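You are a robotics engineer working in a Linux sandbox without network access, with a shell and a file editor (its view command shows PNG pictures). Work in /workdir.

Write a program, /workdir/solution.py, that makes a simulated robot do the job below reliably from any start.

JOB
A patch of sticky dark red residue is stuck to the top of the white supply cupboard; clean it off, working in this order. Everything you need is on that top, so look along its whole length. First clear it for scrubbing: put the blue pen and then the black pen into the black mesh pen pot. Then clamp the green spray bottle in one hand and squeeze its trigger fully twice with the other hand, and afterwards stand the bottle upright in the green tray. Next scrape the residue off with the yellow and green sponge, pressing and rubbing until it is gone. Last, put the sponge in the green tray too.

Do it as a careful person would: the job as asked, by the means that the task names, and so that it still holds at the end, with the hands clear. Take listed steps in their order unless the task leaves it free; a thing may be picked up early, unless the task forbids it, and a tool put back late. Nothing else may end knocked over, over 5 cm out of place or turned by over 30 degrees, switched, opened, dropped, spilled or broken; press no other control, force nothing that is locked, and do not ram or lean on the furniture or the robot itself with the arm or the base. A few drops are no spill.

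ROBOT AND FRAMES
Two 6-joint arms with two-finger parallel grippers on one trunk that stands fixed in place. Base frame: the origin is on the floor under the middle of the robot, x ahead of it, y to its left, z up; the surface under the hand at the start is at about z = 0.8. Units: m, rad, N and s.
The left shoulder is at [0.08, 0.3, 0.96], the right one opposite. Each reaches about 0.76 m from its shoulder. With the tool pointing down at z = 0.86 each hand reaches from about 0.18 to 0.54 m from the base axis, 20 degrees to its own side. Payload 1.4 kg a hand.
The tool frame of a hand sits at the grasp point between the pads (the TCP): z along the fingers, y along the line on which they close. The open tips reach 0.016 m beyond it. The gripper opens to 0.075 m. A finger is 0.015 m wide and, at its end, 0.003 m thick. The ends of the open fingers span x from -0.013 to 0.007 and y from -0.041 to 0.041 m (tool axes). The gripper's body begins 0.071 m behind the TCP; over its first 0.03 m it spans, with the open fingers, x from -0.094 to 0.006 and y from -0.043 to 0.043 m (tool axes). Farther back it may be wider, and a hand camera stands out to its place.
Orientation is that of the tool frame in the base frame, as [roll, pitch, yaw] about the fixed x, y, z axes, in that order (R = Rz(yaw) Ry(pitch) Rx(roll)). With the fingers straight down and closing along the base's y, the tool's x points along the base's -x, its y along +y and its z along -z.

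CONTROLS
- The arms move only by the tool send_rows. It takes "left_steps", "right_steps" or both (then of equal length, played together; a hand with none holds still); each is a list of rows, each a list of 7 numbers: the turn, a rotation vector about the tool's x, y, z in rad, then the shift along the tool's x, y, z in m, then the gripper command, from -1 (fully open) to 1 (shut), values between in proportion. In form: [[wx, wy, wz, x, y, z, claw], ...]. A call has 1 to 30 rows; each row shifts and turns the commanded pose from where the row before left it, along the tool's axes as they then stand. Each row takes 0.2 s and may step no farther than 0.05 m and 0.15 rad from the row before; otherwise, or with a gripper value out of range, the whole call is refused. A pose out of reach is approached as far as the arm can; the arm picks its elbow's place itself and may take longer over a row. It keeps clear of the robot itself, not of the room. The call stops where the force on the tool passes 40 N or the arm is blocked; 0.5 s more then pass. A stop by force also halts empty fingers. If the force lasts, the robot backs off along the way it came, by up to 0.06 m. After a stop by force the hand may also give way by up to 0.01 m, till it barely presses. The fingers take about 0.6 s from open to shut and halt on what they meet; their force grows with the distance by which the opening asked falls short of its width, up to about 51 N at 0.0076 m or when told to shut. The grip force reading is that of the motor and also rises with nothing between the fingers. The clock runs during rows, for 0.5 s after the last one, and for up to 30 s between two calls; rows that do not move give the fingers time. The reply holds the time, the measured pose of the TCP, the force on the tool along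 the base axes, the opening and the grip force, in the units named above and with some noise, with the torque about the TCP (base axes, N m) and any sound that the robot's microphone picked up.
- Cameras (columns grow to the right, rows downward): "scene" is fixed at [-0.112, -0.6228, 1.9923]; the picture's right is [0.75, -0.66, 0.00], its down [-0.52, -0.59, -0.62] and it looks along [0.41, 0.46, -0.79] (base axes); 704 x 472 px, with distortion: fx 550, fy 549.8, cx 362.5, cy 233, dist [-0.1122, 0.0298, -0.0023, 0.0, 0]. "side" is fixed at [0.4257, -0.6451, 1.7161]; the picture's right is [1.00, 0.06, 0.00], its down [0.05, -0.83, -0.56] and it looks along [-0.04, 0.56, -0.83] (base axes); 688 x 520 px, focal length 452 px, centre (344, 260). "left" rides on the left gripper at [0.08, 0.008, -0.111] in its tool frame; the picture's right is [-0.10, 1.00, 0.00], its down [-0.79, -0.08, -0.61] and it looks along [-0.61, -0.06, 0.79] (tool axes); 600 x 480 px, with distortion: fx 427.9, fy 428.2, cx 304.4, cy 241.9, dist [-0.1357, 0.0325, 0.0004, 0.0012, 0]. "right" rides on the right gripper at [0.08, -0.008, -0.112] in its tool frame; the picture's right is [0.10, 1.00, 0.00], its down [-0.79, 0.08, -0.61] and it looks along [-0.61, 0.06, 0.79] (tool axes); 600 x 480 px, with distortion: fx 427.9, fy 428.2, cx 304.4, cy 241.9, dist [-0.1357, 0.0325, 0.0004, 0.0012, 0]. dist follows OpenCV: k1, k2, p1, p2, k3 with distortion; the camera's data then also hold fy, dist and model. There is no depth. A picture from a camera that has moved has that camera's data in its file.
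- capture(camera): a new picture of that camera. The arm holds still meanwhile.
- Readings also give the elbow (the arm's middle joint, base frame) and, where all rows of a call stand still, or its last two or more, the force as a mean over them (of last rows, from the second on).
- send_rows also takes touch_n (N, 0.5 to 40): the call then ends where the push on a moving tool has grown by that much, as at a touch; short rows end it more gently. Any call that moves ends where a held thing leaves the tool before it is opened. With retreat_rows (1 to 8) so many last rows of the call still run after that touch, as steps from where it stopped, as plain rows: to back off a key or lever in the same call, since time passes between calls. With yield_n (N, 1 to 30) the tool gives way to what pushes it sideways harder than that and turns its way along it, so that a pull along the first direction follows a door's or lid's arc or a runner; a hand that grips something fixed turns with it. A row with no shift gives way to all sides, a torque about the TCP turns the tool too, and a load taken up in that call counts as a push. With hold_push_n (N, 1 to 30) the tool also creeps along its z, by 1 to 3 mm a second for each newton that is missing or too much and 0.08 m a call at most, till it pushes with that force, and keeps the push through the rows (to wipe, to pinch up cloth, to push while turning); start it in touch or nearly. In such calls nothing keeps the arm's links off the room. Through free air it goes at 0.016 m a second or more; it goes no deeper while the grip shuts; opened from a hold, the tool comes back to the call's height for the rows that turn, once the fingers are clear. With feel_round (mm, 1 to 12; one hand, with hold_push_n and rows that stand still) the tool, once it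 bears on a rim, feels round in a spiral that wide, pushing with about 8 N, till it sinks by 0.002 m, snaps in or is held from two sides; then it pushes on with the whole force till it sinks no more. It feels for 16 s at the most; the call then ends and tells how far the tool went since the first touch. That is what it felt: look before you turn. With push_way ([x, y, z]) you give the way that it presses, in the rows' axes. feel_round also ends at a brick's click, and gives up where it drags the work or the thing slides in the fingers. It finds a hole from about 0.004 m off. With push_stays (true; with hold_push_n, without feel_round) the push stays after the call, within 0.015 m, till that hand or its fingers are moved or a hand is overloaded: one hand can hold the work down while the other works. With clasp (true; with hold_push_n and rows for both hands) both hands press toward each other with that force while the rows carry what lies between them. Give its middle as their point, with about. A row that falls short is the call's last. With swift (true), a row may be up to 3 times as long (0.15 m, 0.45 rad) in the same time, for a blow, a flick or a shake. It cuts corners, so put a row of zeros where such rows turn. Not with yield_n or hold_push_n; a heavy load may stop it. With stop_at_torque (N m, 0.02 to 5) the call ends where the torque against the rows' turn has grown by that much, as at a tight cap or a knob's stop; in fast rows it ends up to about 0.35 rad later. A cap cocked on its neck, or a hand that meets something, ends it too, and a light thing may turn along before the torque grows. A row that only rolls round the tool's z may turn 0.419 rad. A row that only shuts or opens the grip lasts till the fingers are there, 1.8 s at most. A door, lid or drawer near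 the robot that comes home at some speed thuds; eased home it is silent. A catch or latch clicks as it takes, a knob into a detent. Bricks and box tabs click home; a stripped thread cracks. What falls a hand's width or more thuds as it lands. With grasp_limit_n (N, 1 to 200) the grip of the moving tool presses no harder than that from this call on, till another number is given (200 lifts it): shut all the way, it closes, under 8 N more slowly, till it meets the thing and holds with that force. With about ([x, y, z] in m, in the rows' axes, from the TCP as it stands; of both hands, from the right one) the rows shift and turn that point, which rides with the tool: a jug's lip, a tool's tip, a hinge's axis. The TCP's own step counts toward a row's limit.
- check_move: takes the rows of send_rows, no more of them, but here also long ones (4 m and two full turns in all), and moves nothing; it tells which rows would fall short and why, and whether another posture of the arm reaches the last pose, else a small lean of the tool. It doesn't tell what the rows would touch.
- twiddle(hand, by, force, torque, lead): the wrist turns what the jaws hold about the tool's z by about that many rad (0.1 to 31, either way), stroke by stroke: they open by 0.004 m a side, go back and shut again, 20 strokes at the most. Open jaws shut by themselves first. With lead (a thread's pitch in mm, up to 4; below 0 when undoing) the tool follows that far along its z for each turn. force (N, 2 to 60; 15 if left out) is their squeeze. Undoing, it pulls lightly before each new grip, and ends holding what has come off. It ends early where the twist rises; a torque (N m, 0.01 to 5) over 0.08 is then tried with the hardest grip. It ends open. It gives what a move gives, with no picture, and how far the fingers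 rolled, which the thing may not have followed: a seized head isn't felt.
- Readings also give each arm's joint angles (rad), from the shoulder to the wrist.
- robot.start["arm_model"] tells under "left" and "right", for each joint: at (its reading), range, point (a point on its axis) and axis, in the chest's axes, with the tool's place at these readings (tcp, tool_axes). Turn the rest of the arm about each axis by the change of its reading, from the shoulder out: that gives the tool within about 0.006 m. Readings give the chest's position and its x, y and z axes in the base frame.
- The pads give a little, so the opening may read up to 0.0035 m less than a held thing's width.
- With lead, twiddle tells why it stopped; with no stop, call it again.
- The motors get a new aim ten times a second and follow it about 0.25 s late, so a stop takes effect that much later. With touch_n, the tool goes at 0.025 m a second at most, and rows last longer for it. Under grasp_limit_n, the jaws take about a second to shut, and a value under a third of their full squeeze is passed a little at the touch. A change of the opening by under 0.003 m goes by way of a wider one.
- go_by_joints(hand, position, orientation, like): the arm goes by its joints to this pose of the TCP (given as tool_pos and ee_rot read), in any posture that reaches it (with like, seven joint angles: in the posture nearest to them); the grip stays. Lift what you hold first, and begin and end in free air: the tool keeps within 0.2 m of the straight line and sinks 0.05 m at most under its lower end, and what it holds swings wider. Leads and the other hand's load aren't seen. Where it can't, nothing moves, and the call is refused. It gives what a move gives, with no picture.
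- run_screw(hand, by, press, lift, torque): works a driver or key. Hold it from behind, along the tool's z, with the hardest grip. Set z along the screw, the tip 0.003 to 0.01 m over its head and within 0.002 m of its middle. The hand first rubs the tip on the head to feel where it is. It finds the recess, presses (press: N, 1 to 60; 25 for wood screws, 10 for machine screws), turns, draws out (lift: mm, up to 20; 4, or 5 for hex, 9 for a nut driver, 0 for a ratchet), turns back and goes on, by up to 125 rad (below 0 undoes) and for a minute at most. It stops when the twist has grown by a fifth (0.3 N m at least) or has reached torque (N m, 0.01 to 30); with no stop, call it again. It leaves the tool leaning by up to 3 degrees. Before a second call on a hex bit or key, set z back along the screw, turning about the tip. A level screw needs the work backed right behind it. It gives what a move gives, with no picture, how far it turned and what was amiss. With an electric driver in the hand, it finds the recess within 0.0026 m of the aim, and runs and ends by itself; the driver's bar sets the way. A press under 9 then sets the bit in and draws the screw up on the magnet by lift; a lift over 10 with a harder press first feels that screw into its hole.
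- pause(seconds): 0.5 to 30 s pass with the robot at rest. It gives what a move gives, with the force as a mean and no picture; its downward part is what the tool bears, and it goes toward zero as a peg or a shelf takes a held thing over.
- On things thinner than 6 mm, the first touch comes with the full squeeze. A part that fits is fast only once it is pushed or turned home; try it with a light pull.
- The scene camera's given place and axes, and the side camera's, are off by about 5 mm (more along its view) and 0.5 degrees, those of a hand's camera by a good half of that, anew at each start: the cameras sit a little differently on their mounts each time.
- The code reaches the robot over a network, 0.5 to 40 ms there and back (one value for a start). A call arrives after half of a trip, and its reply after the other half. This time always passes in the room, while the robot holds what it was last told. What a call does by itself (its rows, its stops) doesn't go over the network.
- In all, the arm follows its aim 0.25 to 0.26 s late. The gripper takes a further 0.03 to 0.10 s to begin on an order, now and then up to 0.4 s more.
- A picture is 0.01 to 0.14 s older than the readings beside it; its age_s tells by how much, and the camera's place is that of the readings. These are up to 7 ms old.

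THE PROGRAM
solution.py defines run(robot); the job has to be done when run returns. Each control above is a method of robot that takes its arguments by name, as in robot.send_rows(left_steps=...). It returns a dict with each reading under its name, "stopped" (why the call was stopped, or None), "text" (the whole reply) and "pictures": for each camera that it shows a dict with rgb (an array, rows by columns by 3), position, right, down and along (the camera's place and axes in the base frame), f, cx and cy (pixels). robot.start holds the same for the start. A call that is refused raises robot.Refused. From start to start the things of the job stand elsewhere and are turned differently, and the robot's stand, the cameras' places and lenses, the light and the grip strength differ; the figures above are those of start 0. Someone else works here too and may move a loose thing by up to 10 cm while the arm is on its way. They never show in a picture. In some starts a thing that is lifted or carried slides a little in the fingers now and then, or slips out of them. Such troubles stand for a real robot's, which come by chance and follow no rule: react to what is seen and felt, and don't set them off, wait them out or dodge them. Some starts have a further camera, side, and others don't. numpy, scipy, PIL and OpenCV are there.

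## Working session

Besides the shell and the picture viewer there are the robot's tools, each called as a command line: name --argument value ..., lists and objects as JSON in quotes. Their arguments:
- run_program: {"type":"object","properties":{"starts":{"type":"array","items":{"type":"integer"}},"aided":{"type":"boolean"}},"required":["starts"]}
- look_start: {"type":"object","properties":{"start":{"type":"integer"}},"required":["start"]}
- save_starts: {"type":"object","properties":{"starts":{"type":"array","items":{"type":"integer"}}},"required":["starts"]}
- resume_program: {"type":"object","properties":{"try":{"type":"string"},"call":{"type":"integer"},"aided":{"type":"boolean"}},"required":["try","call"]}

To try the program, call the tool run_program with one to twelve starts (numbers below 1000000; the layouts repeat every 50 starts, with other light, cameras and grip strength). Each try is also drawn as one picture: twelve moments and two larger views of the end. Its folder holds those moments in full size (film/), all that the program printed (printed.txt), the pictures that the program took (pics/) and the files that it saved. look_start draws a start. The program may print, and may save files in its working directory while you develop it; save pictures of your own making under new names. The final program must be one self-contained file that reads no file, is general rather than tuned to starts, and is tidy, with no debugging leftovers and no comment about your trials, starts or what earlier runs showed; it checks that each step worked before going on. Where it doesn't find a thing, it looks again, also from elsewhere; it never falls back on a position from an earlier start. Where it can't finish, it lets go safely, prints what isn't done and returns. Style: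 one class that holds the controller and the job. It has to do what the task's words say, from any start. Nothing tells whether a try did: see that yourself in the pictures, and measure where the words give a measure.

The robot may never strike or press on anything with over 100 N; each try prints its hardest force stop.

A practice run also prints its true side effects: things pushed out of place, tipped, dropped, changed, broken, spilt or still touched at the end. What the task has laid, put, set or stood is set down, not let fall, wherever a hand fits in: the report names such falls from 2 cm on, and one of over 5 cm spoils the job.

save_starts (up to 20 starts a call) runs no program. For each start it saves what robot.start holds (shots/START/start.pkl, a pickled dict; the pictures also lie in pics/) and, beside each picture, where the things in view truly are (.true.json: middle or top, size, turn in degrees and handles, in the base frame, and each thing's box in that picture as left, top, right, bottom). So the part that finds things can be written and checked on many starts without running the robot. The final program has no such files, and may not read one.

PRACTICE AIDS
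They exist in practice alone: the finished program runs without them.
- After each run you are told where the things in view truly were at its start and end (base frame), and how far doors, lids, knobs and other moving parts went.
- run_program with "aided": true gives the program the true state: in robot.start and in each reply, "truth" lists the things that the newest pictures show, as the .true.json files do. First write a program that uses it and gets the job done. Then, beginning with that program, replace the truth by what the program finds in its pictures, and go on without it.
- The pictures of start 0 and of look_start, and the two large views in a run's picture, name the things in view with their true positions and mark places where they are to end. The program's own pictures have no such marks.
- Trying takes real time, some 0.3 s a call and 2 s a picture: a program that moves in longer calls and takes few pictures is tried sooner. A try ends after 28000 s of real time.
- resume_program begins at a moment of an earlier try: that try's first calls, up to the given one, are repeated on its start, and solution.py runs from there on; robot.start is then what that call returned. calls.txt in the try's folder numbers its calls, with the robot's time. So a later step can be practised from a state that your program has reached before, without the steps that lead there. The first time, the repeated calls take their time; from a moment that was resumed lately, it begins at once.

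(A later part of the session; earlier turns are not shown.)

```bash
cd /workdir; cat src/c_move.py
```

```text
    # ------------------------------------------------------------ planning

    def aim(self, hand, pose):
        """The motor angles at which the tool truly is at this pose."""
        q = inverse(hand, pose)
        for _ in range(3):
            q = inverse(hand, pose @ np.linalg.inv(self.frames(hand, q)[-1]) @ forward(hand, q))
        return q

    def obstacles(self, ignore=()):
        """The wall, the robot's trunk and the things not held, as blocks."""
        floor, wall = np.eye(4), self.wall() if 'tray' in self.places else 0.68
        blocks = [block(floor, [(wall, -2, 0), (2, 2, 3)]),
                  block(floor, [(-0.1, -0.45, 0), (0.18, 0.45, 0.89)]),
                  block(floor, [(-0.075, -0.035, 0), (-0.005, 0.035, 1.5)], True),
                  block(floor, [(-0.12, -0.13, 1.47), (0.1, 0.13, 1.8)])]
        blocks += [block(arm_base(hand), [(-0.045, -0.045, -0.1), (0.045, 0.045, 0.04)], True) for hand in SIDES]
        for name in {'bottle', 'tray', 'pot'} - self.places.keys():
            height = max(corners[:, 2].max() for _, corners in THINGS[name].cover)
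            blocks.append(block(floor, [(0.25, -0.45, 0), (1, 0.4, TOP + height)]))
        for name, pose, parts in self.solids((*ignore, *self.holder)):
            if name == 'tray':
                blocks += [block(pose, wall * (side, side, 1)) for wall in TRAY_WALLS for side in (-1, 1)]
            else:
                blocks += [block(pose, corners, name in ('pot', 'tuft', 'bottle') and len(corners) > 8)
                           for _, corners in parts]
        return blocks

    def tool_spheres(self, hand):
        """Spheres round the hand and what it holds."""
        spheres = hand_spheres(self.opening[hand] or self.reply[hand + '_opening'])
        for name in (name for name in self.holder if self.holder[name] == hand):
            balls = np.array(BULK[name.split()[-1]])
            spheres = np.vstack([spheres, np.c_[carry(self.in_hand(name), balls[:, :3]), balls[:, 3]]])
        return spheres

    def gauge(self, hand, ignore=(), tool=None):
        """A function of joint angles: the least gap between the arm and anything else, negative out of reach."""
        blocks, other = self.obstacles(ignore), OTHER[hand]
        tool = self.tool_spheres(hand) if tool is None else tool
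        others = [] if 'arm' in ignore else [self.spheres(other, self.joints(other), self.tool_spheres(other))]

        def clearance(q):
            centres, radii = self.spheres(hand, q, tool)
            heights = (centres[..., 2] - radii - TOP)[..., :BEFORE_FINGERS if 'top' in ignore else None]
            least = np.minimum(heights.min(-1), (gaps(centres[..., 2:, :], blocks) - radii[2:]).min(-1))
            pairs = [(centres[..., 14:, :], radii[14:], centres[..., :9, :], radii[:9] - 0.02)]
            for near, near_radii, far, far_radii in pairs + [(centres, radii, *arm) for arm in others]:
                squares = ((near ** 2).sum(-1)[..., :, None] + (far ** 2).sum(-1)[..., None, :]
                           - 2 * near @ np.swapaxes(far, -1, -2))
                least = np.minimum(least, ((np.sqrt(np.abs(squares)) - far_radii).min(-1) - near_radii).min(-1))
            return np.where(slack(q) > 0.03, least, -1)

        return clearance

    def rate(self, hand, poses, ignore=(), tool=None):
        """A cost for each tool pose: high near the joints' limits or an obstacle, infinite beyond them."""
        q = self.aim(hand, poses)
        cost, able = np.full(len(q), np.inf), slack(q) > 0.05
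        if able.any():
            room = self.gauge(hand, ignore, tool)(q[able])
            cost[able] = np.where(room > 0.003, 2 * ramp(room, 0.025, 0) + ramp(slack(q[able]), 0.3, 0.05), np.inf)
        return cost

    def route(self, hand, goal):
        """Corners of a path through the joints that keeps clear of everything, or None."""
        ends, clearance = np.array([self.target[hand], goal]), self.gauge(hand)
        room = clearance(ends) - 0.003
        tips = forward(hand, ends)[:, :3, 3]

        def free(start, end):
            q = np.linspace(start, end, 3 + int(np.abs(end - start).max() / 0.04))
            away = np.linalg.norm(forward(hand, q)[:, None, :3, 3] - tips, axis=-1)
            away = np.maximum(away, 0.1 * np.abs(q[:, None] - ends).max(-1))
            return (clearance(q) > np.minimum((room + 0.25 * away).min(1), 0.035)).all()

        if free(*ends):
            return [goal]
        vias = ends[0] + self.rng.uniform(-0.1, 1.1, (1500, 6)) * (goal - ends[0])
        vias += self.rng.uniform(0, 1, (1500, 1)) * self.rng.normal((0, -0.5, -0.1, -0.2, 0, 0), 0.5, (1500, 6))
        vias = vias[clearance(vias) > 0.04]
        lengths = np.linalg.norm((vias[:, None] - ends) * (1.5, 1.5, 1.5, 1, 0.7, 0.5), axis=-1).sum(1)
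        outward, inward = [], []
        for via in vias[np.argsort(lengths)][(len(vias) * np.linspace(0, 0.95, 150) ** 2).astype(int)[:len(vias)]]:
            leaves, arrives = free(ends[0], via), free(via, goal)
            if leaves and arrives:
                return [via, goal]
            outward += [via] * bool(leaves)
            inward += [via] * bool(arrives)
        return next(([first, second, goal] for first in outward[:25] for second in inward[:25]
                     if free(first, second)), None)

    def viewpoint(self, hand, points, distance, slant):
        """Joint angles from which the hand's camera shows these points well, from a new side."""
        count, rng = 15000, self.rng
        ray = turn(2, rng.uniform(-np.pi, np.pi, count)) @ turn(1, np.pi - rng.uniform(*slant, count))
        eyes = (shift(*points.mean(0)) @ ray @ turn(2, rng.uniform(-np.pi, np.pi, count))
                @ shift(0, 0, -distance * rng.uniform(0.8, 1.4, count)) @ turn(0, -rng.uniform(0.1, 0.4, count)))
        q = self.aim(hand, eyes @ np.linalg.inv(self.mount[hand]))
        eyes, q = eyes[slack(q) > 0.1], q[slack(q) > 0.1]
        free = self.gauge(hand)(q) > 0.04
        eyes, q = eyes[free], q[free]
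        if not len(q):
            return None
        x, y, z = np.moveaxis(carry(np.linalg.inv(eyes), points), -1, 0)
        below = np.where(np.abs(x / z) < 0.2, 0.15, np.abs(x / z) * 0.6 - 0.2)
        shown = (np.abs(x / z) < 0.62) & (y / z > -0.48) & (y / z < below - 0.1)
        rays = points + np.linspace(0.2, 0.8, 7)[:, None, None, None] * (eyes[:, None, :3, 3] - points)
        screens = [block(self.tool(OTHER[hand]), corners) for corners in HAND_BOXES]
        screens += [block(self.pose(name), np.vstack([part[1] for part in THINGS[name].cover]))
                    for name in ('bottle', 'tray', 'pot') if name in self.places]
        shown &= gaps(rays, [screen for screen in screens if gaps(points.mean(0)[None], [screen])[0] > 0]).min(0) > 0
        score = shown.mean(1) - 0.2 * z.mean(1) / distance - 0.03 * np.linalg.norm(q - self.target[hand], axis=1)
        for used in self.viewpoints[-4:]:
            score -= 0.3 * np.exp(-np.linalg.norm(eyes[:, :3, 3] - used, axis=1) / 0.1)
        self.viewpoints.append(eyes[score.argmax(), :3, 3])
        return q[score.argmax()]

    # ------------------------------------------------------------ moving

    def bear(self, name):
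        """Take the load of a held thing's hand to be that thing's weight, which counts for the bottle alone."""
        weight = (0, 0, BOTTLE_WEIGHT), carry(self.in_hand(name), [(0, 0, 0.07)])[0]
        self.load[self.holder[name]] = weight if name == 'bottle' else NO_LOAD

    def give(self, hand, q):
        """How far the soft joints give way under the hand's load."""
        force, point = self.load[hand]
        nudged = q[..., None, :] + np.vstack([np.zeros(6), 1e-5 * np.eye(6)])
        work = carry(forward(hand, nudged), [point])[..., 0, :] @ force
        return (work[..., 1:] - work[..., :1]) / 1e-5 / STIFFNESS

    def hop(self, hand, pose):
        """Go by the joints to a tool pose nearby."""
        angles = Rotation.from_matrix(pose[:3, :3]).as_euler('xyz')
        self.reply = self.robot.go_by_joints(hand=hand, position=pose[:3, 3].tolist(), orientation=angles.tolist(),
                                             like=self.reply[hand + '_joint angles'])
        self.command[hand] = pose

    def send(self, hand, poses, **options):
        """Command these tool poses in turn; why the arm did not get to the last one, or None."""
        heavy = self.load[hand][0][2] > 0  # under a weight the arm hangs so low that rows would count as blocked
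        claw, size = 1 - 2 * self.opening[hand] / FULL_OPENING, 2 if heavy else 30
        for first in range(0, len(poses), size):
            line = np.array([self.command[hand], *poses[first:first + size]])
            if heavy:
                self.hop(hand, line[-1])
            else:
                rows = [[*map(float, step), float(claw)] for step in between(line[:-1], line[1:])]
                self.reply = self.robot.send_rows(**{hand + '_steps': rows}, **options)
                self.command[hand] = line[-1]
            trouble = self.reply['stopped'] or ('out of reach' if 'out of reach' in self.reply['text'] else None)
            if trouble:
                self.hold_still(hand, heavy and self.reply[hand + '_opening'] > SHUT)
            self.check_grips()
            if trouble:
                return trouble
        return None

    def hold_still(self, hand, loaded):
        """After a stop the robot's own aim is unknown, so it is given a new one where the arm is."""
        q = self.joints(hand)
        self.command[hand], self.target[hand], self.trim[hand] = self.reading(hand), q, np.zeros(6)
        with suppress(self.robot.Refused):
            self.hop(hand, forward(hand, q + loaded * self.give(hand, q)))

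    def check_grips(self):
        """Notice a thing that has slipped out of the fingers."""
        for name, hand in list(self.holder.items()):
            if self.reply[hand + '_opening'] < SHUT:
                if 'pen' in name and self.in_pot(name, 0.045):
                    self.forget_grip(name, self.pose(name), LEANING)
                    self.potted.append(name)
                else:
                    self.forget_grip(name, self.at_rest(name), ANYWHERE)
                raise RuntimeError(f'the {name} slipped out of the fingers')

    def forget_grip(self, name, pose, spread):
        self.load[self.holder.pop(name)] = NO_LOAD
        self.assume(name, pose, spread)

    def follow(self, hand, path, pace=1.0):
        """Run along closely spaced joint angles, making up for load and friction."""
        ways = []
        for step in np.diff(np.vstack([self.target[hand], path]), axis=0):
            self.drift[hand] = np.clip(self.drift[hand] + step / 0.002, -1, 1)
            ways.append(self.drift[hand])
        give = self.give(hand, path)
        q = path + give + self.trim[hand] + np.array(ways) * (FRICTION + 0.15 * np.abs(give))
        q = np.vstack([inverse(hand, self.command[hand]), np.clip(q, LOWEST + 0.005, HIGHEST - 0.005)])
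        poses = forward(hand, q)
        steps = between(poses[:-1], poses[1:])
        effort = np.max([np.linalg.norm(steps[:, :3], axis=1) / 0.135, np.linalg.norm(steps[:, 3:], axis=1) / 0.045,
                         np.abs(np.diff(q, axis=0)).max(1) / 0.16], 0) / pace
        clock = np.concatenate([[0], np.cumsum(effort + 1e-9)])
        ticks = np.arange(int(clock[-1]) + 3)
        speeds = np.minimum(np.minimum(ticks + 1, ticks[::-1] + 0.5) / 2.5, 1)
        times = np.cumsum(speeds) * clock[-1] / speeds.sum()
        self.target[hand] = path[-1]
        trouble = self.send(hand, forward(hand, np.transpose([np.interp(times, clock, joint) for joint in q.T])))
        require(not trouble, f'the {hand} arm did not arrive: {trouble}')

    def travel(self, hand, goal, pace=1.0, corners=None):
        """Go to these joint angles round all obstacles."""
        corners = corners or next(filter(None, (self.route(hand, goal) for _ in range(4))), None)
        require(corners, f'no free way for the {hand} arm')
        self.trim[hand] = np.zeros(6)
        for corner in corners:
            self.follow(hand, np.linspace(self.target[hand], corner, 60)[1:], pace)

    def straight(self, hand, pose, start=None):
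        """Joint angles along the straight way of the tool to a pose."""
        start = self.frames(hand, self.target[hand])[-1] if start is None else start
        return self.aim(hand, start @ pose_of(np.linspace(0, 1, 25)[1:, None] * between(start, pose)))

    def glide(self, hand, pose, pace=0.5):
        """Move the tool straight to a pose."""
        path = self.straight(hand, pose)
        require(slack(path).min() > -0.01, f"out of the {hand} arm's reach")
        self.follow(hand, path, pace)

    def miss(self, hand):
        """How far the tool is from where it should be, in its own axes."""
        return between(forward(hand, self.joints(hand)), forward(hand, self.target[hand]))

    def settle(self, hand, tolerance=0.003, tries=3):
        """In free air, correct the command until the tool is where it should be."""
        for _ in range(tries):
            if np.linalg.norm(self.miss(hand) * (0.1, 0.1, 0.1, 1, 1, 1)) < tolerance:
                break
            error = np.clip(self.target[hand] - self.joints(hand), -0.05, 0.05)
            error[np.abs(error) < 0.1 * FRICTION + 0.001] = 0
            self.trim[hand] += error * np.where(error * self.drift[hand] < 0, 0.2, 0.7)
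            self.drift[hand] = np.where(error == 0, self.drift[hand], np.sign(error))
            self.follow(hand, self.target[hand][None])

    def grip(self, hand, opening, **options):
        """Set the fingers; how far they are open then."""
        self.opening[hand] = opening
        self.send(hand, [self.command[hand]] * 3, **options)
        return self.reply[hand + '_opening']

    def park(self, hand):
        goal = PARKED * (SIDES[hand], 1, 1, 1, 1, 1)
        if self.empty(hand) and not np.allclose(self.target[hand], goal):
            self.travel(hand, goal)

    def inspect(self, hand, points, distance, wanted=(), slant=(0, 0.9)):
        """Take the hand's camera to where it shows these points at such a slant from upright, and look."""
        self.park(OTHER[hand])
        self.opening[hand] = FULL_OPENING
        for _ in range(3):
            goal = self.viewpoint(hand, points, distance, slant)
            corners = goal is not None and self.route(hand, goal)
            if corners:
                self.travel(hand, goal, corners=corners)
                break
        return self.look(hand, wanted)
```

```bash
cd /workdir; sed -n 1,330p src/d_job.py
```

```text
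    # ------------------------------------------------------------ finding, taking and leaving things

    def draw(self, count, *ranges):
        """Random numbers from each of these ranges."""
        return [self.rng.uniform(low, high, count) for low, high in ranges]

    def empty(self, hand):
        return hand not in self.holder.values()

    def glance(self, wanted=()):
        """Look with the fixed cameras; the names of the things seen."""
        return set().union(*(self.look(camera, wanted) for camera in self.cameras))

    def survey(self, hand, x, y, size, wanted=()):
        """Look with a hand at the top round a point."""
        points = (x, y, TOP) + size * np.mgrid[-1:1:7j, -0.8:0.8:5j, 0:1].reshape(3, -1).T
        if 'bottle' in wanted:
            points = np.vstack([points, np.linspace((x, y, TOP), (x, y, TOP + 0.23), 25)])
        return self.inspect(hand, points, 0.3 + size, wanted)

    def tour(self, spots=(), wanted=(), hands=SIDES):
        """Look with the hands at these spots (x, y, size), then all along the top; yields what each look sees."""
        for x, y, size in [*spots, *((0.52, y, 0.18) for y in (0.0, 0.25, -0.35, -0.1, 0.3, 0.1, -0.3, -0.15))]:
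            hand = max(filter(self.empty, hands), key=lambda hand: SIDES[hand] * (y + 0.12))
            yield self.survey(hand, x, y, size, wanted)

    def find(self, name, hands=SIDES):
        """Look until a hand's camera has seen a thing, first where it was last seen."""
        spots = [(*self.pose(name)[:2, 3], size) for size in (0.08, 0.14)] if name in self.places else []
        require(any(name in seen for seen in self.tour(spots, [name], hands)), f'the {name} is not to be found')

    def rate_grip(self, hand, poses, name, opening=FULL_OPENING):
        """The cost of grips on a thing together with that of the way in; more for those already tried in vain."""
        bare = hand_spheres(opening)
        cost = sum(self.rate(hand, poses @ shift(0, 0, -back), (name, 'arm', 'top'), bare) for back in (0, 0.07))
        for tried in (pose for by, pose in self.tried if by == hand):
            cost += 0.6 * ramp(np.linalg.norm(between(tried, poses) * (1, 1, 1, 10, 10, 10), axis=-1), 0.6, 0)
        return cost

    def rate_carrying(self, hand, name, poses, grip):
        """The cost of holding a thing at these poses."""
        balls = np.array(BULK[name.split()[-1]])
        room = (gaps(carry(poses, balls[:, :3]), self.obstacles([name])) - balls[:, 3]).min(-1)
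        return (self.rate(hand, poses @ grip, (name, 'arm', 'top'), hand_spheres(0.045))
                + np.where(room > 0.003, 2 * ramp(room, 0.025, 0), np.inf))

    def reach_for(self, hand, name, grip, opening=FULL_OPENING):
        """Bring the open fingers round a thing, looking on the way to see that it is still there."""
        planned = self.pose(name)

        def check():
            seen = name in self.look(hand, [name]) or name in self.glance()
            require(seen or self.failures > 1, f'the {name} is not seen at its place')
            require(not moved(planned, self.pose(name)), f'the {name} has moved')

        if self.view.camera != hand and name not in self.holder:
            self.find(name, [hand])
        self.tried.append((hand, planned @ grip))
        self.park(OTHER[hand])
        self.opening[hand] = opening
        self.travel(hand, self.aim(hand, planned @ grip @ shift(0, 0, -0.07)))
        check()
        self.glide(hand, self.pose(name) @ grip @ shift(0, 0, -0.036))
        check()
        self.glide(hand, self.pose(name) @ grip @ shift(0, 0, -0.031), 0.3)
        self.settle(hand)
        self.glide(hand, self.pose(name) @ grip, 0.3)
        check()

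    def clasp(self, hand, name, widths):
        """Count a thing as held, and turned square to the pads, if the fingers have stopped at its width."""
        require(widths[0] < self.reply[hand + '_opening'] < widths[1], f'the fingers missed the {name}')
        grip = np.linalg.inv(self.tool(hand)) @ self.pose(name)
        pivot = shift(*np.linalg.inv(grip)[:3, 3])
        grip = grip @ pivot @ turn(2, np.arctan(-grip[1, 0] / grip[1, 1])) @ np.linalg.inv(pivot)
        grip[1, 3] *= name == 'bottle'
        self.holder[name] = hand
        self.assume(name, grip, GRIPPED)
        self.check_grips()

    def bring(self, name, pose, pace=0.4):
        """Move a held thing straight to a pose."""
        self.glide(self.holder[name], pose @ np.linalg.inv(self.in_hand(name)), pace)

    def carry_to(self, name, pose):
        """Move a held thing to a pose round all obstacles."""
        hand = self.holder[name]
        self.travel(hand, self.aim(hand, pose @ np.linalg.inv(self.in_hand(name))), 0.8)

    def set_down(self, name, pose, opening=FULL_OPENING):
        """Lower a held thing onto a spot until it no longer follows the hand down, and let go."""
        hand = self.holder[name]
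        self.bring(name, shift(0, 0, 0.003) @ pose, 0.25)
        self.load[hand], self.trim[hand] = NO_LOAD, np.zeros(6)
        for depth in np.arange(0.004, 0.035, 0.005):
            self.bring(name, shift(0, 0, -depth) @ pose, 0.25)
            if self.pose(name)[2, 3] > pose[2, 3] - depth + 0.005:
                break
        self.follow(hand, self.joints(hand)[None])
        self.let_go(name, opening)

    def let_go(self, name, opening):
        """Open the fingers and draw back; a sponge that clings to one is lowered again and nudged free of both."""
        hand = self.holder[name]
        down = self.frames(hand, self.target[hand])[-1]
        self.forget_grip(name, self.at_rest(name), NUDGED)
        self.grip(hand, opening)
        self.back_off(hand, 0.07, 0.02)
        for side in (1, -1, 1):
            if name != 'sponge' or not self.sponge_clings(hand):
                break
            for aside in (0, 0.008, -0.008, -0.003):
                self.glide(hand, down @ shift(0, side * aside, 0), 0.3)
            self.back_off(hand, 0.07, 0.02)

    def lay_down(self, name, across=(-0.35, 0.22)):
        """Set a held thing down on the nearest free spot in this range of y.

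        A pen that cannot be held level is set on its lower end first, and turned flat round that end.
        """
        hand, rest, pen = self.holder[name], self.at_rest(name), 'pen' in name
        x, y, yaw, swing = self.draw(4000, EASY, across, (-np.pi, np.pi), (-1.2 * pen, 1.2 * pen))
        poses, grips = shift(x, y, rest[2, 3]) @ turn(2, yaw), np.linalg.inv(self.swung(name, swing))
        cost = self.rate_carrying(hand, name, poses, grips) + 3 * np.hypot(x - rest[0, 3], y - rest[1, 3]) + abs(swing)
        cost += self.rate_carrying(hand, name, shift(0, 0, 0.03 + 0.11 * abs(np.sin(swing))) @ poses, grips)
        k = cost.argmin()
        require(np.isfinite(cost[k]), f'no room to set the {name} down')
        tool = poses[k] @ grips[k]
        ends = carry(tool @ self.swung(name, np.linspace(0, swing[k], 2 + int(abs(swing[k]) / 0.25))), PEN_TIPS)
        end = ends[:, ends[0, :, 2].argmin()]
        arc = shift(*(end[-1] - end).T) @ tool
        self.park(OTHER[hand])
        self.travel(hand, self.aim(hand, shift(0, 0, 0.03) @ arc[0]), 0.8)
        for pose in arc[:-1]:
            self.glide(hand, shift(0, 0, 0.003) @ pose, 0.25)
        self.assume(name, np.linalg.inv(grips[k]), GRIPPED)
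        self.set_down(name, poses[k], PEN_OPENING if pen else FULL_OPENING)

    def back_off(self, hand, back, up):
        """Draw the hand back along its fingers and upward, as far as the arm allows."""
        tool = self.frames(hand, self.target[hand])[-1]
        for far, high in ((1, 1), (1, 0.5), (0.6, 1), (1, 0), (0.6, 0.5), (0.3, 0.3)):
            pose = shift(0, 0, up * high) @ tool @ shift(0, 0, -back * far)
            if slack(self.straight(hand, pose))[5:].min() > 0.02:
                return self.glide(hand, pose)

    # ------------------------------------------------------------ the pens

    def pen_spots(self, count, others):
        """Poses of a pen that stands in the pot, x pointing down and z toward the robot, with their costs."""
        pot = self.pose('pot')[:3, 3]
        swing, lean, sway, aside = self.draw(count, (-0.9, 0.9), (-0.1, 0.42), (-0.12, 0.12), (-0.023, 0.023))
        poses = (shift(*pot) @ turn(2, np.arctan2(pot[1] - 0.3, pot[0] - 0.06) + swing) @ shift(0, aside, 0.055)
                 @ turn(0, sway) @ turn(1, np.pi / 2 + lean) @ turn(0, np.pi) @ shift(-0.027, 0, 0))
        line = carry(poses, np.linspace((-0.02, 0, 0), (0.072, 0, 0), 12))
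        room = 0.032 - np.linalg.norm(line[..., :2] - pot[:2], axis=-1).max(1)
        for name in others:
            room = np.minimum(room, gaps(line, [block(self.pose(name), rod(-0.07, 0.07, 0.001))]).min(1) - 0.009)
        awry = 2 * np.abs(lean - 0.15) + 2 * np.abs(sway) + 0.3 * np.abs(swing)
        return poses, awry + 200 * np.maximum(0.02 - room, 0)

    def pen_grips(self, hand, name, along, tilt, skew):
        """Grips this far from a lying pen's middle, which turns by the skew as the fingers shut.

        They are given in the pen's frame before and after that, and in that of the gripped end, with their costs.
        """
        end, tilt, roll, along, skew = self.draw(6000, (-1, 1), tilt, (-0.2, 0.2), along, (-skew, skew))
        point, flip = shift(-along, 0, self.fingertips - 0.006), turn(2, np.pi * (end < 0))
        lean = turn(0, np.pi + roll) @ turn(1, tilt) @ shift(0, 0, -0.016)
        grips = flip @ point @ turn(2, skew) @ lean
        cost = self.rate_grip(hand, self.pose(name) @ grips, name, PEN_OPENING)
        cost += 4 * np.abs(roll) + 3 * np.abs(skew) + np.abs(tilt - 0.15)
        return grips, flip @ point @ lean, point @ lean, cost

    def potting_grip(self, name):
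        """The left hand's best grip near one end of a pen from which it can be stood in the pot, and its cost."""
        grips, _, held, cost = self.pen_grips('left', name, (0.038, 0.044), (-0.35, 0.5), 0)
        spots, spot_costs = self.pen_spots(300, ())
        options = [(cost[k] + np.min(spot_costs + self.rate('left', spots @ held[k], (*THINGS, 'tuft', 'arm'))), k)
                   for k in np.argsort(cost)[:200:5]]
        least, k = min(options)
        note('pen grip', least)
        return grips[k], least

    def shifting_grip(self, name):
        """The hand and grip by which to move a pen, a pose at which it is easier to take, and the cost."""
        easy = shift(-0.04, 0, -0.005) @ turn(0, np.pi) @ shift(0, 0, -0.016)
        x, y, yaw = self.draw(400, EASY, (0, 0.22), (-np.pi, np.pi))
        poses = shift(x, y, TOP + 0.005) @ turn(2, yaw)
        after = np.minimum(*(self.rate_grip('left', poses @ turn(2, end) @ easy, name, 0.05) for end in (0, np.pi)))
        options = []
        for hand in SIDES:
            grips, held, _, cost = self.pen_grips(hand, name, (-0.045, 0.045), (-0.9, 0.5), 0.5)
            for k in np.argsort(cost)[:120:12]:
                total = cost[k] + np.minimum(after, 4) + self.rate_carrying(hand, name, poses, held[k])
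                options.append((hand, grips[k], poses[total.argmin()], total.min()))
        return min(options, key=lambda option: option[3])

    def pen_ends(self, name):
        """The turn from a held pen's own frame to one with x toward its longer end and z toward the palm."""
        pen = self.in_hand(name)
        axis = pen[:3, 0] * np.sign(pen[:3, 0] @ pen[:3, 3])
        side = np.cross(axis, (0, 0, 1))
        side /= np.linalg.norm(side)
        change = np.eye(4)
        change[:3, :3] = np.array([axis, side, np.cross(axis, side)]) @ pen[:3, :3]
        return change

    def lift_pen(self, hand, name, grip):
        self.reach_for(hand, name, grip, PEN_OPENING)
        width = self.grip(hand, 0, grasp_limit_n=25)
        if not 0.005 < width < 0.014:  # the tips have either caught on the top or passed over the pen
            self.fingertips += 0.003 if width > 0.005 else -0.0015
        self.clasp(hand, name, (0.005, 0.014))
        self.back_off(hand, 0.01, 0.035)
        self.look(hand)

    def take_pen(self, name):
        """Get a pen into the left hand by one end, if need be by laying it somewhere else first."""
        for _ in range(3):
            self.find(name)
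            grip, cost = self.potting_grip(name)
            hand, other_grip, pose, other_cost = self.shifting_grip(name) if cost > 3 else (None, None, None, cost)
            require(np.isfinite(min(cost, other_cost)), f'no grip on the {name}')
            if cost < other_cost + 1:
                return self.lift_pen('left', name, grip)
            note('shift pen', hand, pose[:2, 3], other_cost)
            self.lift_pen(hand, name, other_grip)
            self.carry_to(name, shift(0, 0, 0.03) @ pose)
            self.set_down(name, pose, PEN_OPENING)
        raise RuntimeError(f'no grip on the {name}')

    def check_pen(self, name):
        """See from the side how a pen hangs over the pot, since its own hand's camera hardly shows it turning."""
        before = self.in_hand(name)
        self.assume(name, before, SLIPPED)
        fan = carry(self.tool('left') @ self.swung(name, np.array([0, 0, -0.7, -1.4])), np.linspace(*PEN_TIPS, 8))
        points = np.vstack([*fan, carry(self.pose('pot'), TUFT[0][1][::3])])
        seen = any(name in self.inspect('right', points, 0.32, slant=(0.9, 1.4)) for _ in range(3))
        self.park('right')
        note('check pen', seen, between(before, self.in_hand(name)))
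        require(seen or self.failures > 2, f'the {name} is not seen in the fingers')
        require(np.linalg.norm(between(before, self.in_hand(name))[:3]) < 0.1, f'the {name} has turned in the fingers')

    def pot_pen(self, name):
        """Stand a pen in the pot and let go of it."""
        hand = 'left'
        askew = name in self.holder and abs(self.in_hand(name)[2, 0]) > 0.85
        if name in self.holder and (askew or self.failures > 1 or self.holder[name] != hand):
            self.lay_down(name)
        if name in self.holder:
            self.find('pot')
            for pen in self.potted:
                self.search_pot(self.view, pen)
            self.park(OTHER[hand])
        else:
            self.take_pen(name)
        spots, cost = self.pen_spots(3000, self.potted)
        grip = self.pen_ends(name) @ np.linalg.inv(self.in_hand(name))
        cost += self.rate(hand, spots @ grip, ['tuft'], hand_spheres(0.025))
        cost += self.rate(hand, spots @ shift(-0.135, 0, 0) @ grip, ['tuft'])
        require(np.isfinite(cost.min()), 'the pot is out of reach')
        note(name, 'spot', cost.min())
        pot, spot = self.pose('pot'), spots[cost.argmin()]

        def over_pot(height):
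            return shift(*(self.pose('pot') - pot)[:3, 3]) @ spot @ shift(-height, 0, 0) @ self.pen_ends(name)

        self.carry_to(name, over_pot(0.135))
        self.check_pen(name)
        self.glance(['pot'])
        require(np.linalg.norm((self.pose('pot') - pot)[:3, 3]) < 0.02, 'the pot has moved')
        self.bring(name, over_pot(0.1))
        self.settle(hand)
        above = over_pot(0.135)
        self.bring(name, over_pot(0), 0.3)
        if not (('pot' in self.look(hand) or 'pot' in self.glance()) and self.in_pot(name, 0.036)):
            self.bring(name, above)
            raise RuntimeError('the pot is not round the pen')
        self.forget_grip(name, self.pose(name), LEANING)
        self.potted.append(name)
        self.grip(hand, 0.025)
        self.back_off(hand, 0.05, 0.05)

    def stow_pen(self, name):
        """Get a pen into the pot and see that it is there; if it lies on the top instead, it is fetched again."""
        if name not in self.potted:
            self.pot_pen(name)
        points = self.pose('pot')[:3, 3] + 0.04 * np.mgrid[-1:2, -1:2, 0:4].reshape(3, -1).T
        for _ in range(3):
            self.inspect('left', points, 0.28)
            if all(self.search_pot(self.view, pen) for pen in self.potted):
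                return
        if any(self.search(self.view, name) for _ in self.tour()):
            self.potted.remove(name)
            raise RuntimeError(f'the {name} missed the pot')
        print(f'the {name} was let go in the pot and lies nowhere else, but is not clearly seen there')

    # ------------------------------------------------------------ the bottle

    def head_grips(self, pitch, from_front=False):
        """Grips on the spray head from behind or from the nozzle's side, the fingers pitched downward."""
        return shift(0, 0, 0.207) @ turn(2, np.pi * from_front) @ turn(1, np.pi / 2 + pitch) @ shift(0, 0, -0.002)

    def trigger_grips(self, hand, pitch):
        """Grips from the side with one finger before the trigger and one behind the neck."""
        return (shift(0.015, 0, 0.162) @ turn(2, -SIDES[hand] * np.pi / 2) @ turn(1, np.pi / 2 + pitch)
                @ shift(0, 0, -0.006))

    def best_way(self, hand, grip, start, ends, cost):
        """The number of the cheapest of these poses to which the bottle can be carried straight, and its cost."""
        for k in np.argsort(cost)[:60:3]:
            way = start @ grip @ pose_of(np.linspace(0.2, 1, 12)[:, None] * between(start @ grip, ends[k] @ grip))
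            if np.isfinite(cost[k] + self.rate_carrying(hand, 'bottle', way @ np.linalg.inv(grip), grip).max()):
                return k, cost[k]
        return 0, np.inf

    def raised_bottle(self):
        """The bottle's pose when it is lifted just clear of the top, or of the tray if it is over that."""
        return resting(self.pose('bottle'), TOP + (0.075 if self.in_tray('bottle', 0.04) else 0.025))

    def squeezing_place(self, hand, grip):
        """Where this hand should hold the bottle, the other hand's grip on the trigger there, and the cost."""
        start = self.raised_bottle()
        x, y, yaw, pitch = self.draw(1200, (0.39, 0.52), (-0.12, 0.12), (0.3, 1.2), (-0.35, 0))
        poses = shift(x, y, start[2, 3]) @ turn(2, -SIDES[hand] * yaw)
        grips = self.trigger_grips(OTHER[hand], pitch)
        cost = self.rate_carrying(hand, 'bottle', poses, grip) + self.rate_grip(OTHER[hand], poses @ grips, 'bottle')
        cost += 2 * np.hypot(x - start[0, 3], y - start[1, 3]) + 2 * np.abs(pitch + 0.2)
```

```bash
cd /workdir; sed -n 331,660p src/d_job.py; cat src/e_run.py src/z_dev.py tools/x_all.py
```

```text
        k, least = self.best_way(hand, grip, start, poses, cost)
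        return poses[k], grips[k], least

    def bottle_place(self, hand, grip):
        """Where in the tray this hand should stand the bottle, leaving room on the right, and the cost."""
        tray = self.pose('tray')
        x, y, yaw = self.draw(1200, (-0.06, 0.06), (-0.09, 0.09), (-0.4, 1.2))
        x, y, _ = carry(tray, np.c_[x, y, 0 * x]).T
        poses = shift(x, y, TOP + 0.003) @ turn(2, -SIDES[hand] * yaw)
        cost = self.rate_grip(hand, poses @ grip, 'bottle') + 0.2 * np.abs(yaw - 0.4)
        cost += sum(self.rate_carrying(hand, 'bottle', shift(0, 0, up) @ poses, grip) for up in (0.005, 0.072))
        cost += np.interp(y - tray[1, 3], (-0.1, 0.01, 0.035, 0.06), (8, 4, 0.3, 0))
        return poses[cost.argmin()], cost.min()

    def bottle_grip(self):
        """The cheapest hand and grip from behind with which the rest can be done with the bottle, and the cost."""
        options = []
        for hand in SIDES:
            for pitch in (0.2, 0.35, 0.5):
                grip = self.head_grips(pitch)
                cost = self.rate_grip(hand, (self.pose('bottle') @ grip)[None], 'bottle')[0] + abs(pitch - 0.5)
                cost += self.rate_carrying(hand, 'bottle', self.raised_bottle()[None], grip)[0]
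                if np.isfinite(cost):
                    cost += self.bottle_place(hand, grip)[1]
                    cost += self.squeezing_place(hand, grip)[2] if self.squeezes < 2 else 0
                options.append((hand, grip, cost))
        note('bottle grips', np.array([o[2] for o in options]))
        return min(options, key=lambda option: option[2])

    def turn_bottle(self):
        """Take the bottle as it can be reached, and stand it down with its nozzle more away from the robot."""
        start, options = self.raised_bottle(), []
        for hand in SIDES:
            for grip in (self.head_grips(pitch, front) for pitch in (0.3, 0.55, 0.8) for front in (False, True)):
                cost = self.rate_grip(hand, (self.pose('bottle') @ grip)[None], 'bottle')[0]
                if np.isfinite(cost):
                    x, y, yaw = self.draw(600, EASY, (-0.08, 0.08), (-np.pi, np.pi))
                    poses = shift(x, y, start[2, 3]) @ turn(2, yaw)
                    cost += (self.rate_carrying(hand, 'bottle', shift(0, 0, TOP + 0.01 - start[2, 3]) @ poses, grip)
                             + self.rate_grip(hand, shift(0, 0, TOP - start[2, 3]) @ poses @ grip, 'bottle')
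                             + 3 * np.abs(yaw + 0.7).clip(0.3).clip(None, np.abs(yaw - 0.7).clip(0.3) + 0.1))
                    k, least = self.best_way(hand, grip, start, poses, cost)
                    options.append((hand, grip, poses[k], least))
        hand, grip, pose, cost = min(options, key=lambda option: option[3], default=(None, None, None, np.inf))
        require(np.isfinite(cost), 'no grip on the bottle')
        note('turn bottle', hand, heading(start), heading(pose), cost)
        self.lift_bottle(hand, grip)
        self.bring('bottle', pose)
        self.stand_bottle(resting(pose, TOP))

    def lift_bottle(self, hand, grip):
        self.reach_for(hand, 'bottle', grip)
        raised = self.raised_bottle()
        self.grip(hand, 0, grasp_limit_n=200)
        self.clasp(hand, 'bottle', (0.02, 0.03))
        self.bear('bottle')
        self.bring('bottle', raised, 0.3)
        self.look(hand)

    def take_bottle(self):
        """Get the bottle into one hand with its nozzle pointing away; that hand and its grip."""
        for _ in range(3):
            if 'bottle' in self.holder:
                return self.holder['bottle'], np.linalg.inv(self.in_hand('bottle'))
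            self.find('bottle')
            hand, grip, cost = self.bottle_grip()
            if cost < 4 + 3 * self.failures:
                self.lift_bottle(hand, grip)
            else:
                self.turn_bottle()
        raise RuntimeError('no grip on the bottle')

    def stand_bottle(self, pose):
        """Lower the bottle to just over a spot, look once more, and stand it there."""
        hand, tray = self.holder['bottle'], self.pose('tray')
        self.bring('bottle', shift(0, 0, 0.015) @ pose, 0.3)
        self.look(hand)
        self.glance()
        require(not moved(tray, self.pose('tray')), 'the tray has moved')
        self.set_down('bottle', pose)

    def squeeze(self):
        """Hold the bottle in one hand and pinch its trigger with the other until it has gone all the way twice."""
        if self.squeezes == 2:
            return
        hand, grip = self.take_bottle()
        other = OTHER[hand]
        pose, pinch, cost = self.squeezing_place(hand, grip)
        require(np.isfinite(cost), 'no room to squeeze the trigger')
        self.bring('bottle', pose)
        self.settle(hand, 0.005)
        self.look(hand)
        self.reach_for(other, 'bottle', pinch)
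        while self.squeezes < 2:
            width = self.grip(other, 0, grasp_limit_n=200)
            full = 'click' in self.reply['text'] or 0.047 < width < 0.0545
            note('squeeze', width, 'click' in self.reply['text'])
            self.squeezes += full
            self.grip(other, FULL_OPENING)
            require(full, 'the trigger was not squeezed fully')
        self.back_off(other, 0.07, 0)
        self.park(other)

    def check_tray(self):
        if 'tray' not in self.glance(['tray']):
            self.find('tray')

    def stow_bottle(self):
        """Stand the bottle in the tray and see that it stands there."""
        hand, grip = self.take_bottle()
        self.look(hand)
        self.check_tray()
        self.park(OTHER[hand])
        spot, cost = self.bottle_place(hand, grip)
        require(np.isfinite(cost), 'the tray is out of reach')
        note('bottle spot', spot[:3, 3], cost)
        tray = self.pose('tray')
        self.bring('bottle', resting(self.pose('bottle'), TOP + 0.075))
        self.bring('bottle', shift(0, 0, 0.072) @ spot)
        self.glance()
        require(not moved(tray, self.pose('tray')), 'the tray has moved')
        self.stand_bottle(spot)
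        self.find('bottle')
        require(self.in_tray('bottle'), 'the bottle is not in the tray')

    # ------------------------------------------------------------ the sponge

    def take_sponge(self, *hands):
        """Get the sponge into the first of these hands that can reach it, unless it is held already."""
        if 'sponge' in self.holder:
            return
        self.find('sponge')
        flipped, tilt = self.draw(300, (-1, 1), (0.1, 0.6))
        grips = (turn(2, np.pi * (flipped < 0)) @ shift(0, 0, 0.009) @ turn(0, np.pi) @ turn(1, -tilt)
                 @ shift(0.003, 0, -0.016))
        costs = {hand: self.rate_grip(hand, self.pose('sponge') @ grips, 'sponge') + 4 * np.abs(tilt - 0.5)
                 for hand in hands}
        hand = next((hand for hand in hands if np.isfinite(costs[hand].min())), None)
        require(hand, 'no grip on the sponge')
        self.reach_for(hand, 'sponge', grips[costs[hand].argmin()])
        self.grip(hand, 0, grasp_limit_n=11)
        self.clasp(hand, 'sponge', (0.02, 0.066))
        self.back_off(hand, 0, 0.04)

    def sponge_clings(self, hand):
        """Whether the sponge has come up with the open hand, which makes it look too wide for its place."""
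        view = self.capture(hand)
        place = project(view, carry(np.linalg.inv(self.eye(view)) @ self.pose('sponge'), THINGS['sponge'].parts[1][1]))
        patches = cv2.connectedComponentsWithStats((view.maps[YELLOW] > 0.5).astype(np.uint8))[2][1:]
        note('clings', patches[:, 2].max(initial=0) / np.ptp(place[:, 0]))
        return patches[:, 2].max(initial=0) > 1.13 * np.ptp(place[:, 0])

    def sponge_poses(self, x, y, z, yaw, tilt=0):
        """Poses of the held sponge with the hand's camera toward the robot when the yaw is zero."""
        return shift(x, y, z) @ turn(2, yaw) @ turn(1, -tilt) @ turn(2, np.pi * (self.in_hand('sponge')[0, 0] > 0))

    def find_residue(self):
        """The middle of the largest red patch on the top."""
        grid = np.mgrid[AREA[0, 0]:self.wall():0.002, AREA[0, 1]:AREA[1, 1]:0.002].T
        fixed = (self.look(camera) for camera in self.cameras)
        for _ in chain(fixed, self.tour()):
            redness = self.redness(grid, 0.002)
            count, labels, stats, _ = cv2.connectedComponentsWithStats((redness > 0.4).astype(np.uint8))
            if count > 1 and stats[1:, 4].max() > 100:
                return grid[labels == 1 + stats[1:, 4].argmax()].mean(0)
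        raise RuntimeError('the residue is not to be found')

    def marks(self, hand):
        """The points round the residue's place at which this hand's camera still sees red."""
        grid = self.residue + np.mgrid[-0.085:0.085:0.001, -0.15:0.15:0.001].T
        wanted = np.linalg.norm((grid - self.residue) / (0.07, 0.09), axis=-1) < 1
        unseen, red = wanted.copy(), np.zeros(wanted.shape, bool)
        for _ in range(4):
            points = grid[unseen][::unseen.sum() // 40 + 1]
            self.inspect(hand, np.c_[points, np.full(len(points), TOP)], 0.3)
            redness = self.redness(grid, 0.001)
            shown = ~np.isnan(redness)
            if shown.any():
                red |= redness > max(0.033, 9 * np.median(np.abs(redness[shown] - np.median(redness[shown]))))
            unseen &= ~shown
            note('marks', red.sum(), float(np.nanmax(redness)) if shown.any() else 0, unseen.sum() / wanted.sum())
            if unseen.sum() < 0.03 * wanted.sum():
                break
        self.park(hand)
        require(unseen.sum() < 0.25 * wanted.sum(), 'the scrubbed place cannot be seen')
        return grid[red]

    def rub(self, hand, centre, strokes):
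        """Press the sponge on the top round a point and rub it from side to side by these amounts."""
        grip, reach = np.linalg.inv(self.in_hand('sponge')), max(strokes)
        x, y, yaw = self.draw(800, (-0.03, 0.01), (-0.01, 0.01), (-0.5, 0.5))
        poses = self.sponge_poses(centre[0] + x, centre[1] + y, TOP, yaw)
        cost = 40 * np.hypot(x, y) + 0.5 * np.abs(yaw)
        cost += sum(self.rate_carrying(hand, 'sponge', poses @ shift(0, side * reach, 0), grip) for side in (-1, 1))
        require(np.isfinite(cost.min()), 'the residue is out of reach')
        pose, point, drag = poses[cost.argmin()], self.in_hand('sponge')[:3, 3], 0.8 * PRESS
        self.carry_to('sponge', shift(0, 0, 0.03) @ pose)
        self.bring('sponge', pose, 0.3)
        self.load[hand] = (0, 0, -PRESS), point
        self.bring('sponge', pose)
        for number, stroke in enumerate(strokes):
            side = (-1) ** number
            goal, way = pose @ shift(0, side * stroke, 0), side * pose[:3, 1]
            self.load[hand] = drag * way - (0, 0, PRESS), point
            self.bring('sponge', goal, 0.5)
            behind = way @ (goal - self.pose('sponge'))[:3, 3]
            drag = np.clip(drag + 100 * behind, 0, 2 * PRESS)
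        self.load[hand] = NO_LOAD
        self.bring('sponge', resting(self.pose('sponge'), TOP))
        self.back_off(hand, 0, 0.035)

    def scrub(self):
        """Rub where most of the residue is left, and look, until none is seen."""
        hand = 'right'
        if self.residue is None:
            self.residue = self.find_residue()
        self.take_sponge(hand)
        centre = self.residue
        for _ in range(10):
            self.rub(hand, centre, [0.008] * 8 + [0.02] * 6 + [0.035] * 6)
            self.carry_to('sponge', self.sponge_poses(self.residue[0] - 0.02, self.residue[1] - 0.19, TOP + 0.04, 0))
            marks = self.marks(OTHER[hand])
            if len(marks) < 4:
                return
            some = marks[::len(marks) // 200 + 1]
            near = np.linalg.norm((some[:, None] - some) / (0.035, 0.025), axis=-1) < 1
            centre = some[near[near.sum(1).argmax()]].mean(0)
        require(len(marks) < 60, 'some residue stays')
        print(f'a trace of about {len(marks)} square millimetres did not come off')

    def sponge_place(self):
        """Where in the tray the held sponge should be put, or None if its hand cannot get there."""
        hand, grip = self.holder['sponge'], np.linalg.inv(self.in_hand('sponge'))
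        x, y, yaw, tilt = self.draw(4000, (-0.06, 0.06), (-0.09, 0.09), (-0.8, 1.2), (0, 0.5))
        x, y, _ = carry(self.pose('tray'), np.c_[x, y, 0 * x]).T
        z = TOP + 0.003 + 0.04 * np.sin(tilt) + 0.004 * min(self.failures, 3)
        poses = self.sponge_poses(x, y, z, -SIDES[hand] * yaw, tilt)
        cost = 3 * tilt + self.rate_grip(hand, poses @ grip, 'sponge')
        cost += sum(self.rate_carrying(hand, 'sponge', shift(0, 0, up) @ poses, grip) for up in (0, 0.07))
        note('sponge spot', hand, poses[cost.argmin()][:3, 3], tilt[cost.argmin()], cost.min())
        return poses[cost.argmin()] if np.isfinite(cost.min()) else None

    def stow_sponge(self):
        """Put the sponge in the tray, changing hands if need be, and see that it lies there."""
        self.take_sponge('right', 'left')
        self.check_tray()
        spot = self.sponge_place()
        if spot is None and self.holder['sponge'] == 'right':
            self.lay_down('sponge', (0.02, 0.12))
            self.take_sponge('left')
            spot = self.sponge_place()
        require(spot is not None, 'no room for the sponge in the tray')
        tray = self.pose('tray')
        self.park(OTHER[self.holder['sponge']])
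        self.carry_to('sponge', shift(0, 0, 0.07) @ spot)
        self.glance()
        require(not moved(tray, self.pose('tray')), 'the tray has moved')
        self.set_down('sponge', spot)
        self.find('sponge')
        require(self.in_tray('sponge'), 'the sponge is not in the tray')

    # ------------------------------------------------------------ the job

    def get_ready(self):
        """Raise the hands out of the cameras' way and find the things that stand up from the top."""
        for hand in SIDES:
            if self.tool(hand)[2, 3] < TOP + 0.15:
                self.back_off(hand, 0, 0.09)
                self.follow(hand, np.linspace(self.target[hand], [self.target[hand][0], 0, 1.5, 1.2, 0, 0], 30))
            self.park(hand)
        self.glance()
        for name in ('bottle', 'tray', 'pot'):
            if name not in self.places:
                self.find(name)
        for hand in ('right', 'left'):
            self.survey(hand, 0.5, 0.2 * SIDES[hand] - 0.05, 0.18)
        self.back = self.wall()

    def recover(self):
        """After a setback, take the hands and what they hold out of contact."""
        self.reply = self.robot.pause(seconds=0.5)
        self.target = {hand: self.joints(hand) for hand in SIDES}
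        self.check_grips()
        for hand in filter(self.empty, SIDES):
            self.grip(hand, max(self.opening[hand], min(self.reply[hand + '_opening'] + 0.03, FULL_OPENING)))
            if self.gauge(hand)(self.joints(hand)) < 0.02:
                self.back_off(hand, 0.07, 0.01)
        for name, hand in list(self.holder.items()):
            self.bear(name)
            for _ in range(3):
                if self.gauge(hand)(self.joints(hand)) < 0.012:
                    self.back_off(hand, 0, 0.04)

    def attempt(self, *steps):
        """Do these steps; whether that went without a setback."""
        try:
            for step in steps:
                step()
        except (RuntimeError, self.robot.Refused) as trouble:
            print('setback:', trouble)
            note('SETBACK', trouble)
            return False
        return True

    def work(self):
        """Do the steps in order, each anew after a setback, and end with the hands empty and clear."""
        steps = [('finding the things', self.get_ready),
                 ('the blue pen into the pot', lambda: self.stow_pen('blue pen')),
                 ('the black pen into the pot', lambda: self.stow_pen('black pen')),
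                 ('two squeezes of the trigger', self.squeeze),
                 ('the bottle into the tray', self.stow_bottle),
                 ('scrubbing off the residue', self.scrub),
                 ('the sponge into the tray', self.stow_sponge)]
        while steps and self.failures < TRIES:
            if self.attempt(steps[0][1]):
                steps, self.failures, self.tried = steps[1:], 0, []
            else:
                self.failures += 1
                if not self.attempt(self.recover):
                    self.attempt(self.recover)
        for name in list(self.holder):
            self.attempt(lambda: self.lay_down(name))
        for hand in SIDES:
            self.attempt(lambda: self.park(hand))
        print('not done: ' + '; '.join(title for title, _ in steps) if steps else 'all done')


def run(robot):
    Cleaner(robot).work()


# ---- practice harness (not part of the program)
import pickle as _pk, time as _tm, copy as _cp, sys as _sy
def _frames():
    fr = _sy._getframe(2)
    while fr:
        yield fr
        fr = fr.f_back
class _Rec:
    def __init__(s, robot):
        s._r = robot; s.start = robot.start; s.Refused = robot.Refused; s.log = [('start', {}, robot.start, None)]; s.c = None
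    def __getattr__(s, name):
        f = getattr(s._r, name)
        def g(**kw):
            r = f(**kw)
            c = s.c
            frs = list(_frames())
            note = dict(cpu=_tm.process_time(), wall=_tm.time(), fn=[fr.f_code.co_name for fr in frs if fr.f_code.co_name[0] not in '<_'][:8],
                        wanted=next((fr.f_locals.get('wanted') for fr in frs if fr.f_code.co_name == 'look'), None),
                        snap=_cp.deepcopy({k: v for k, v in c.__dict__.items() if k not in ('robot', 'reply', 'look', 'view', 'send') and (k != 'covariance' or name == 'capture')}))
            s.log.append((name, kw, r, note))
            return r
        return g
_notes = []
def note(*a):
    _notes.append('%d: ' % _R[0].log.__len__() + ' '.join(np.array2string(x, precision=3, suppress_small=True) if isinstance(x, np.ndarray) else '%.4g' % x if isinstance(x, float) else str(x) for x in a))
_R = []
def run(robot):
    rec = _Rec(robot); _R.append(rec)
    try:
        if 'RESUME' in globals():
            L = _pk.load(open('/workdir/runs/%s/log.pkl' % RESUME[0], 'rb')); i = RESUME[1]
            rec.start = L[0][2]; rec.log[0] = L[0]; c = rec.c = Cleaner(rec)
            c.covariance = [e for e in L[:i + 1] if e[0] == 'capture'][-1][3]['snap']['covariance']
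            c.__dict__.update(L[i][3]['snap']); c.reply = robot.start
            for h in SIDES:
                if np.ndim(c.load[h][0]) == 0: c.load[h] = NO_LOAD
                for row in L[i][1].get(h + '_steps', []): c.command[h] = c.command[h] @ pose_of(row[:6])
        else:
            c = rec.c = Cleaner(rec)
        _main(c)
    finally:
        _pk.dump(rec.log, open('log.pkl', 'wb'))
        open('notes.txt', 'w').write('\n'.join(_notes) + '\n')
        print('cpu', round(_tm.process_time()))
def _main(c):
    c.work()
    c.glance()
```

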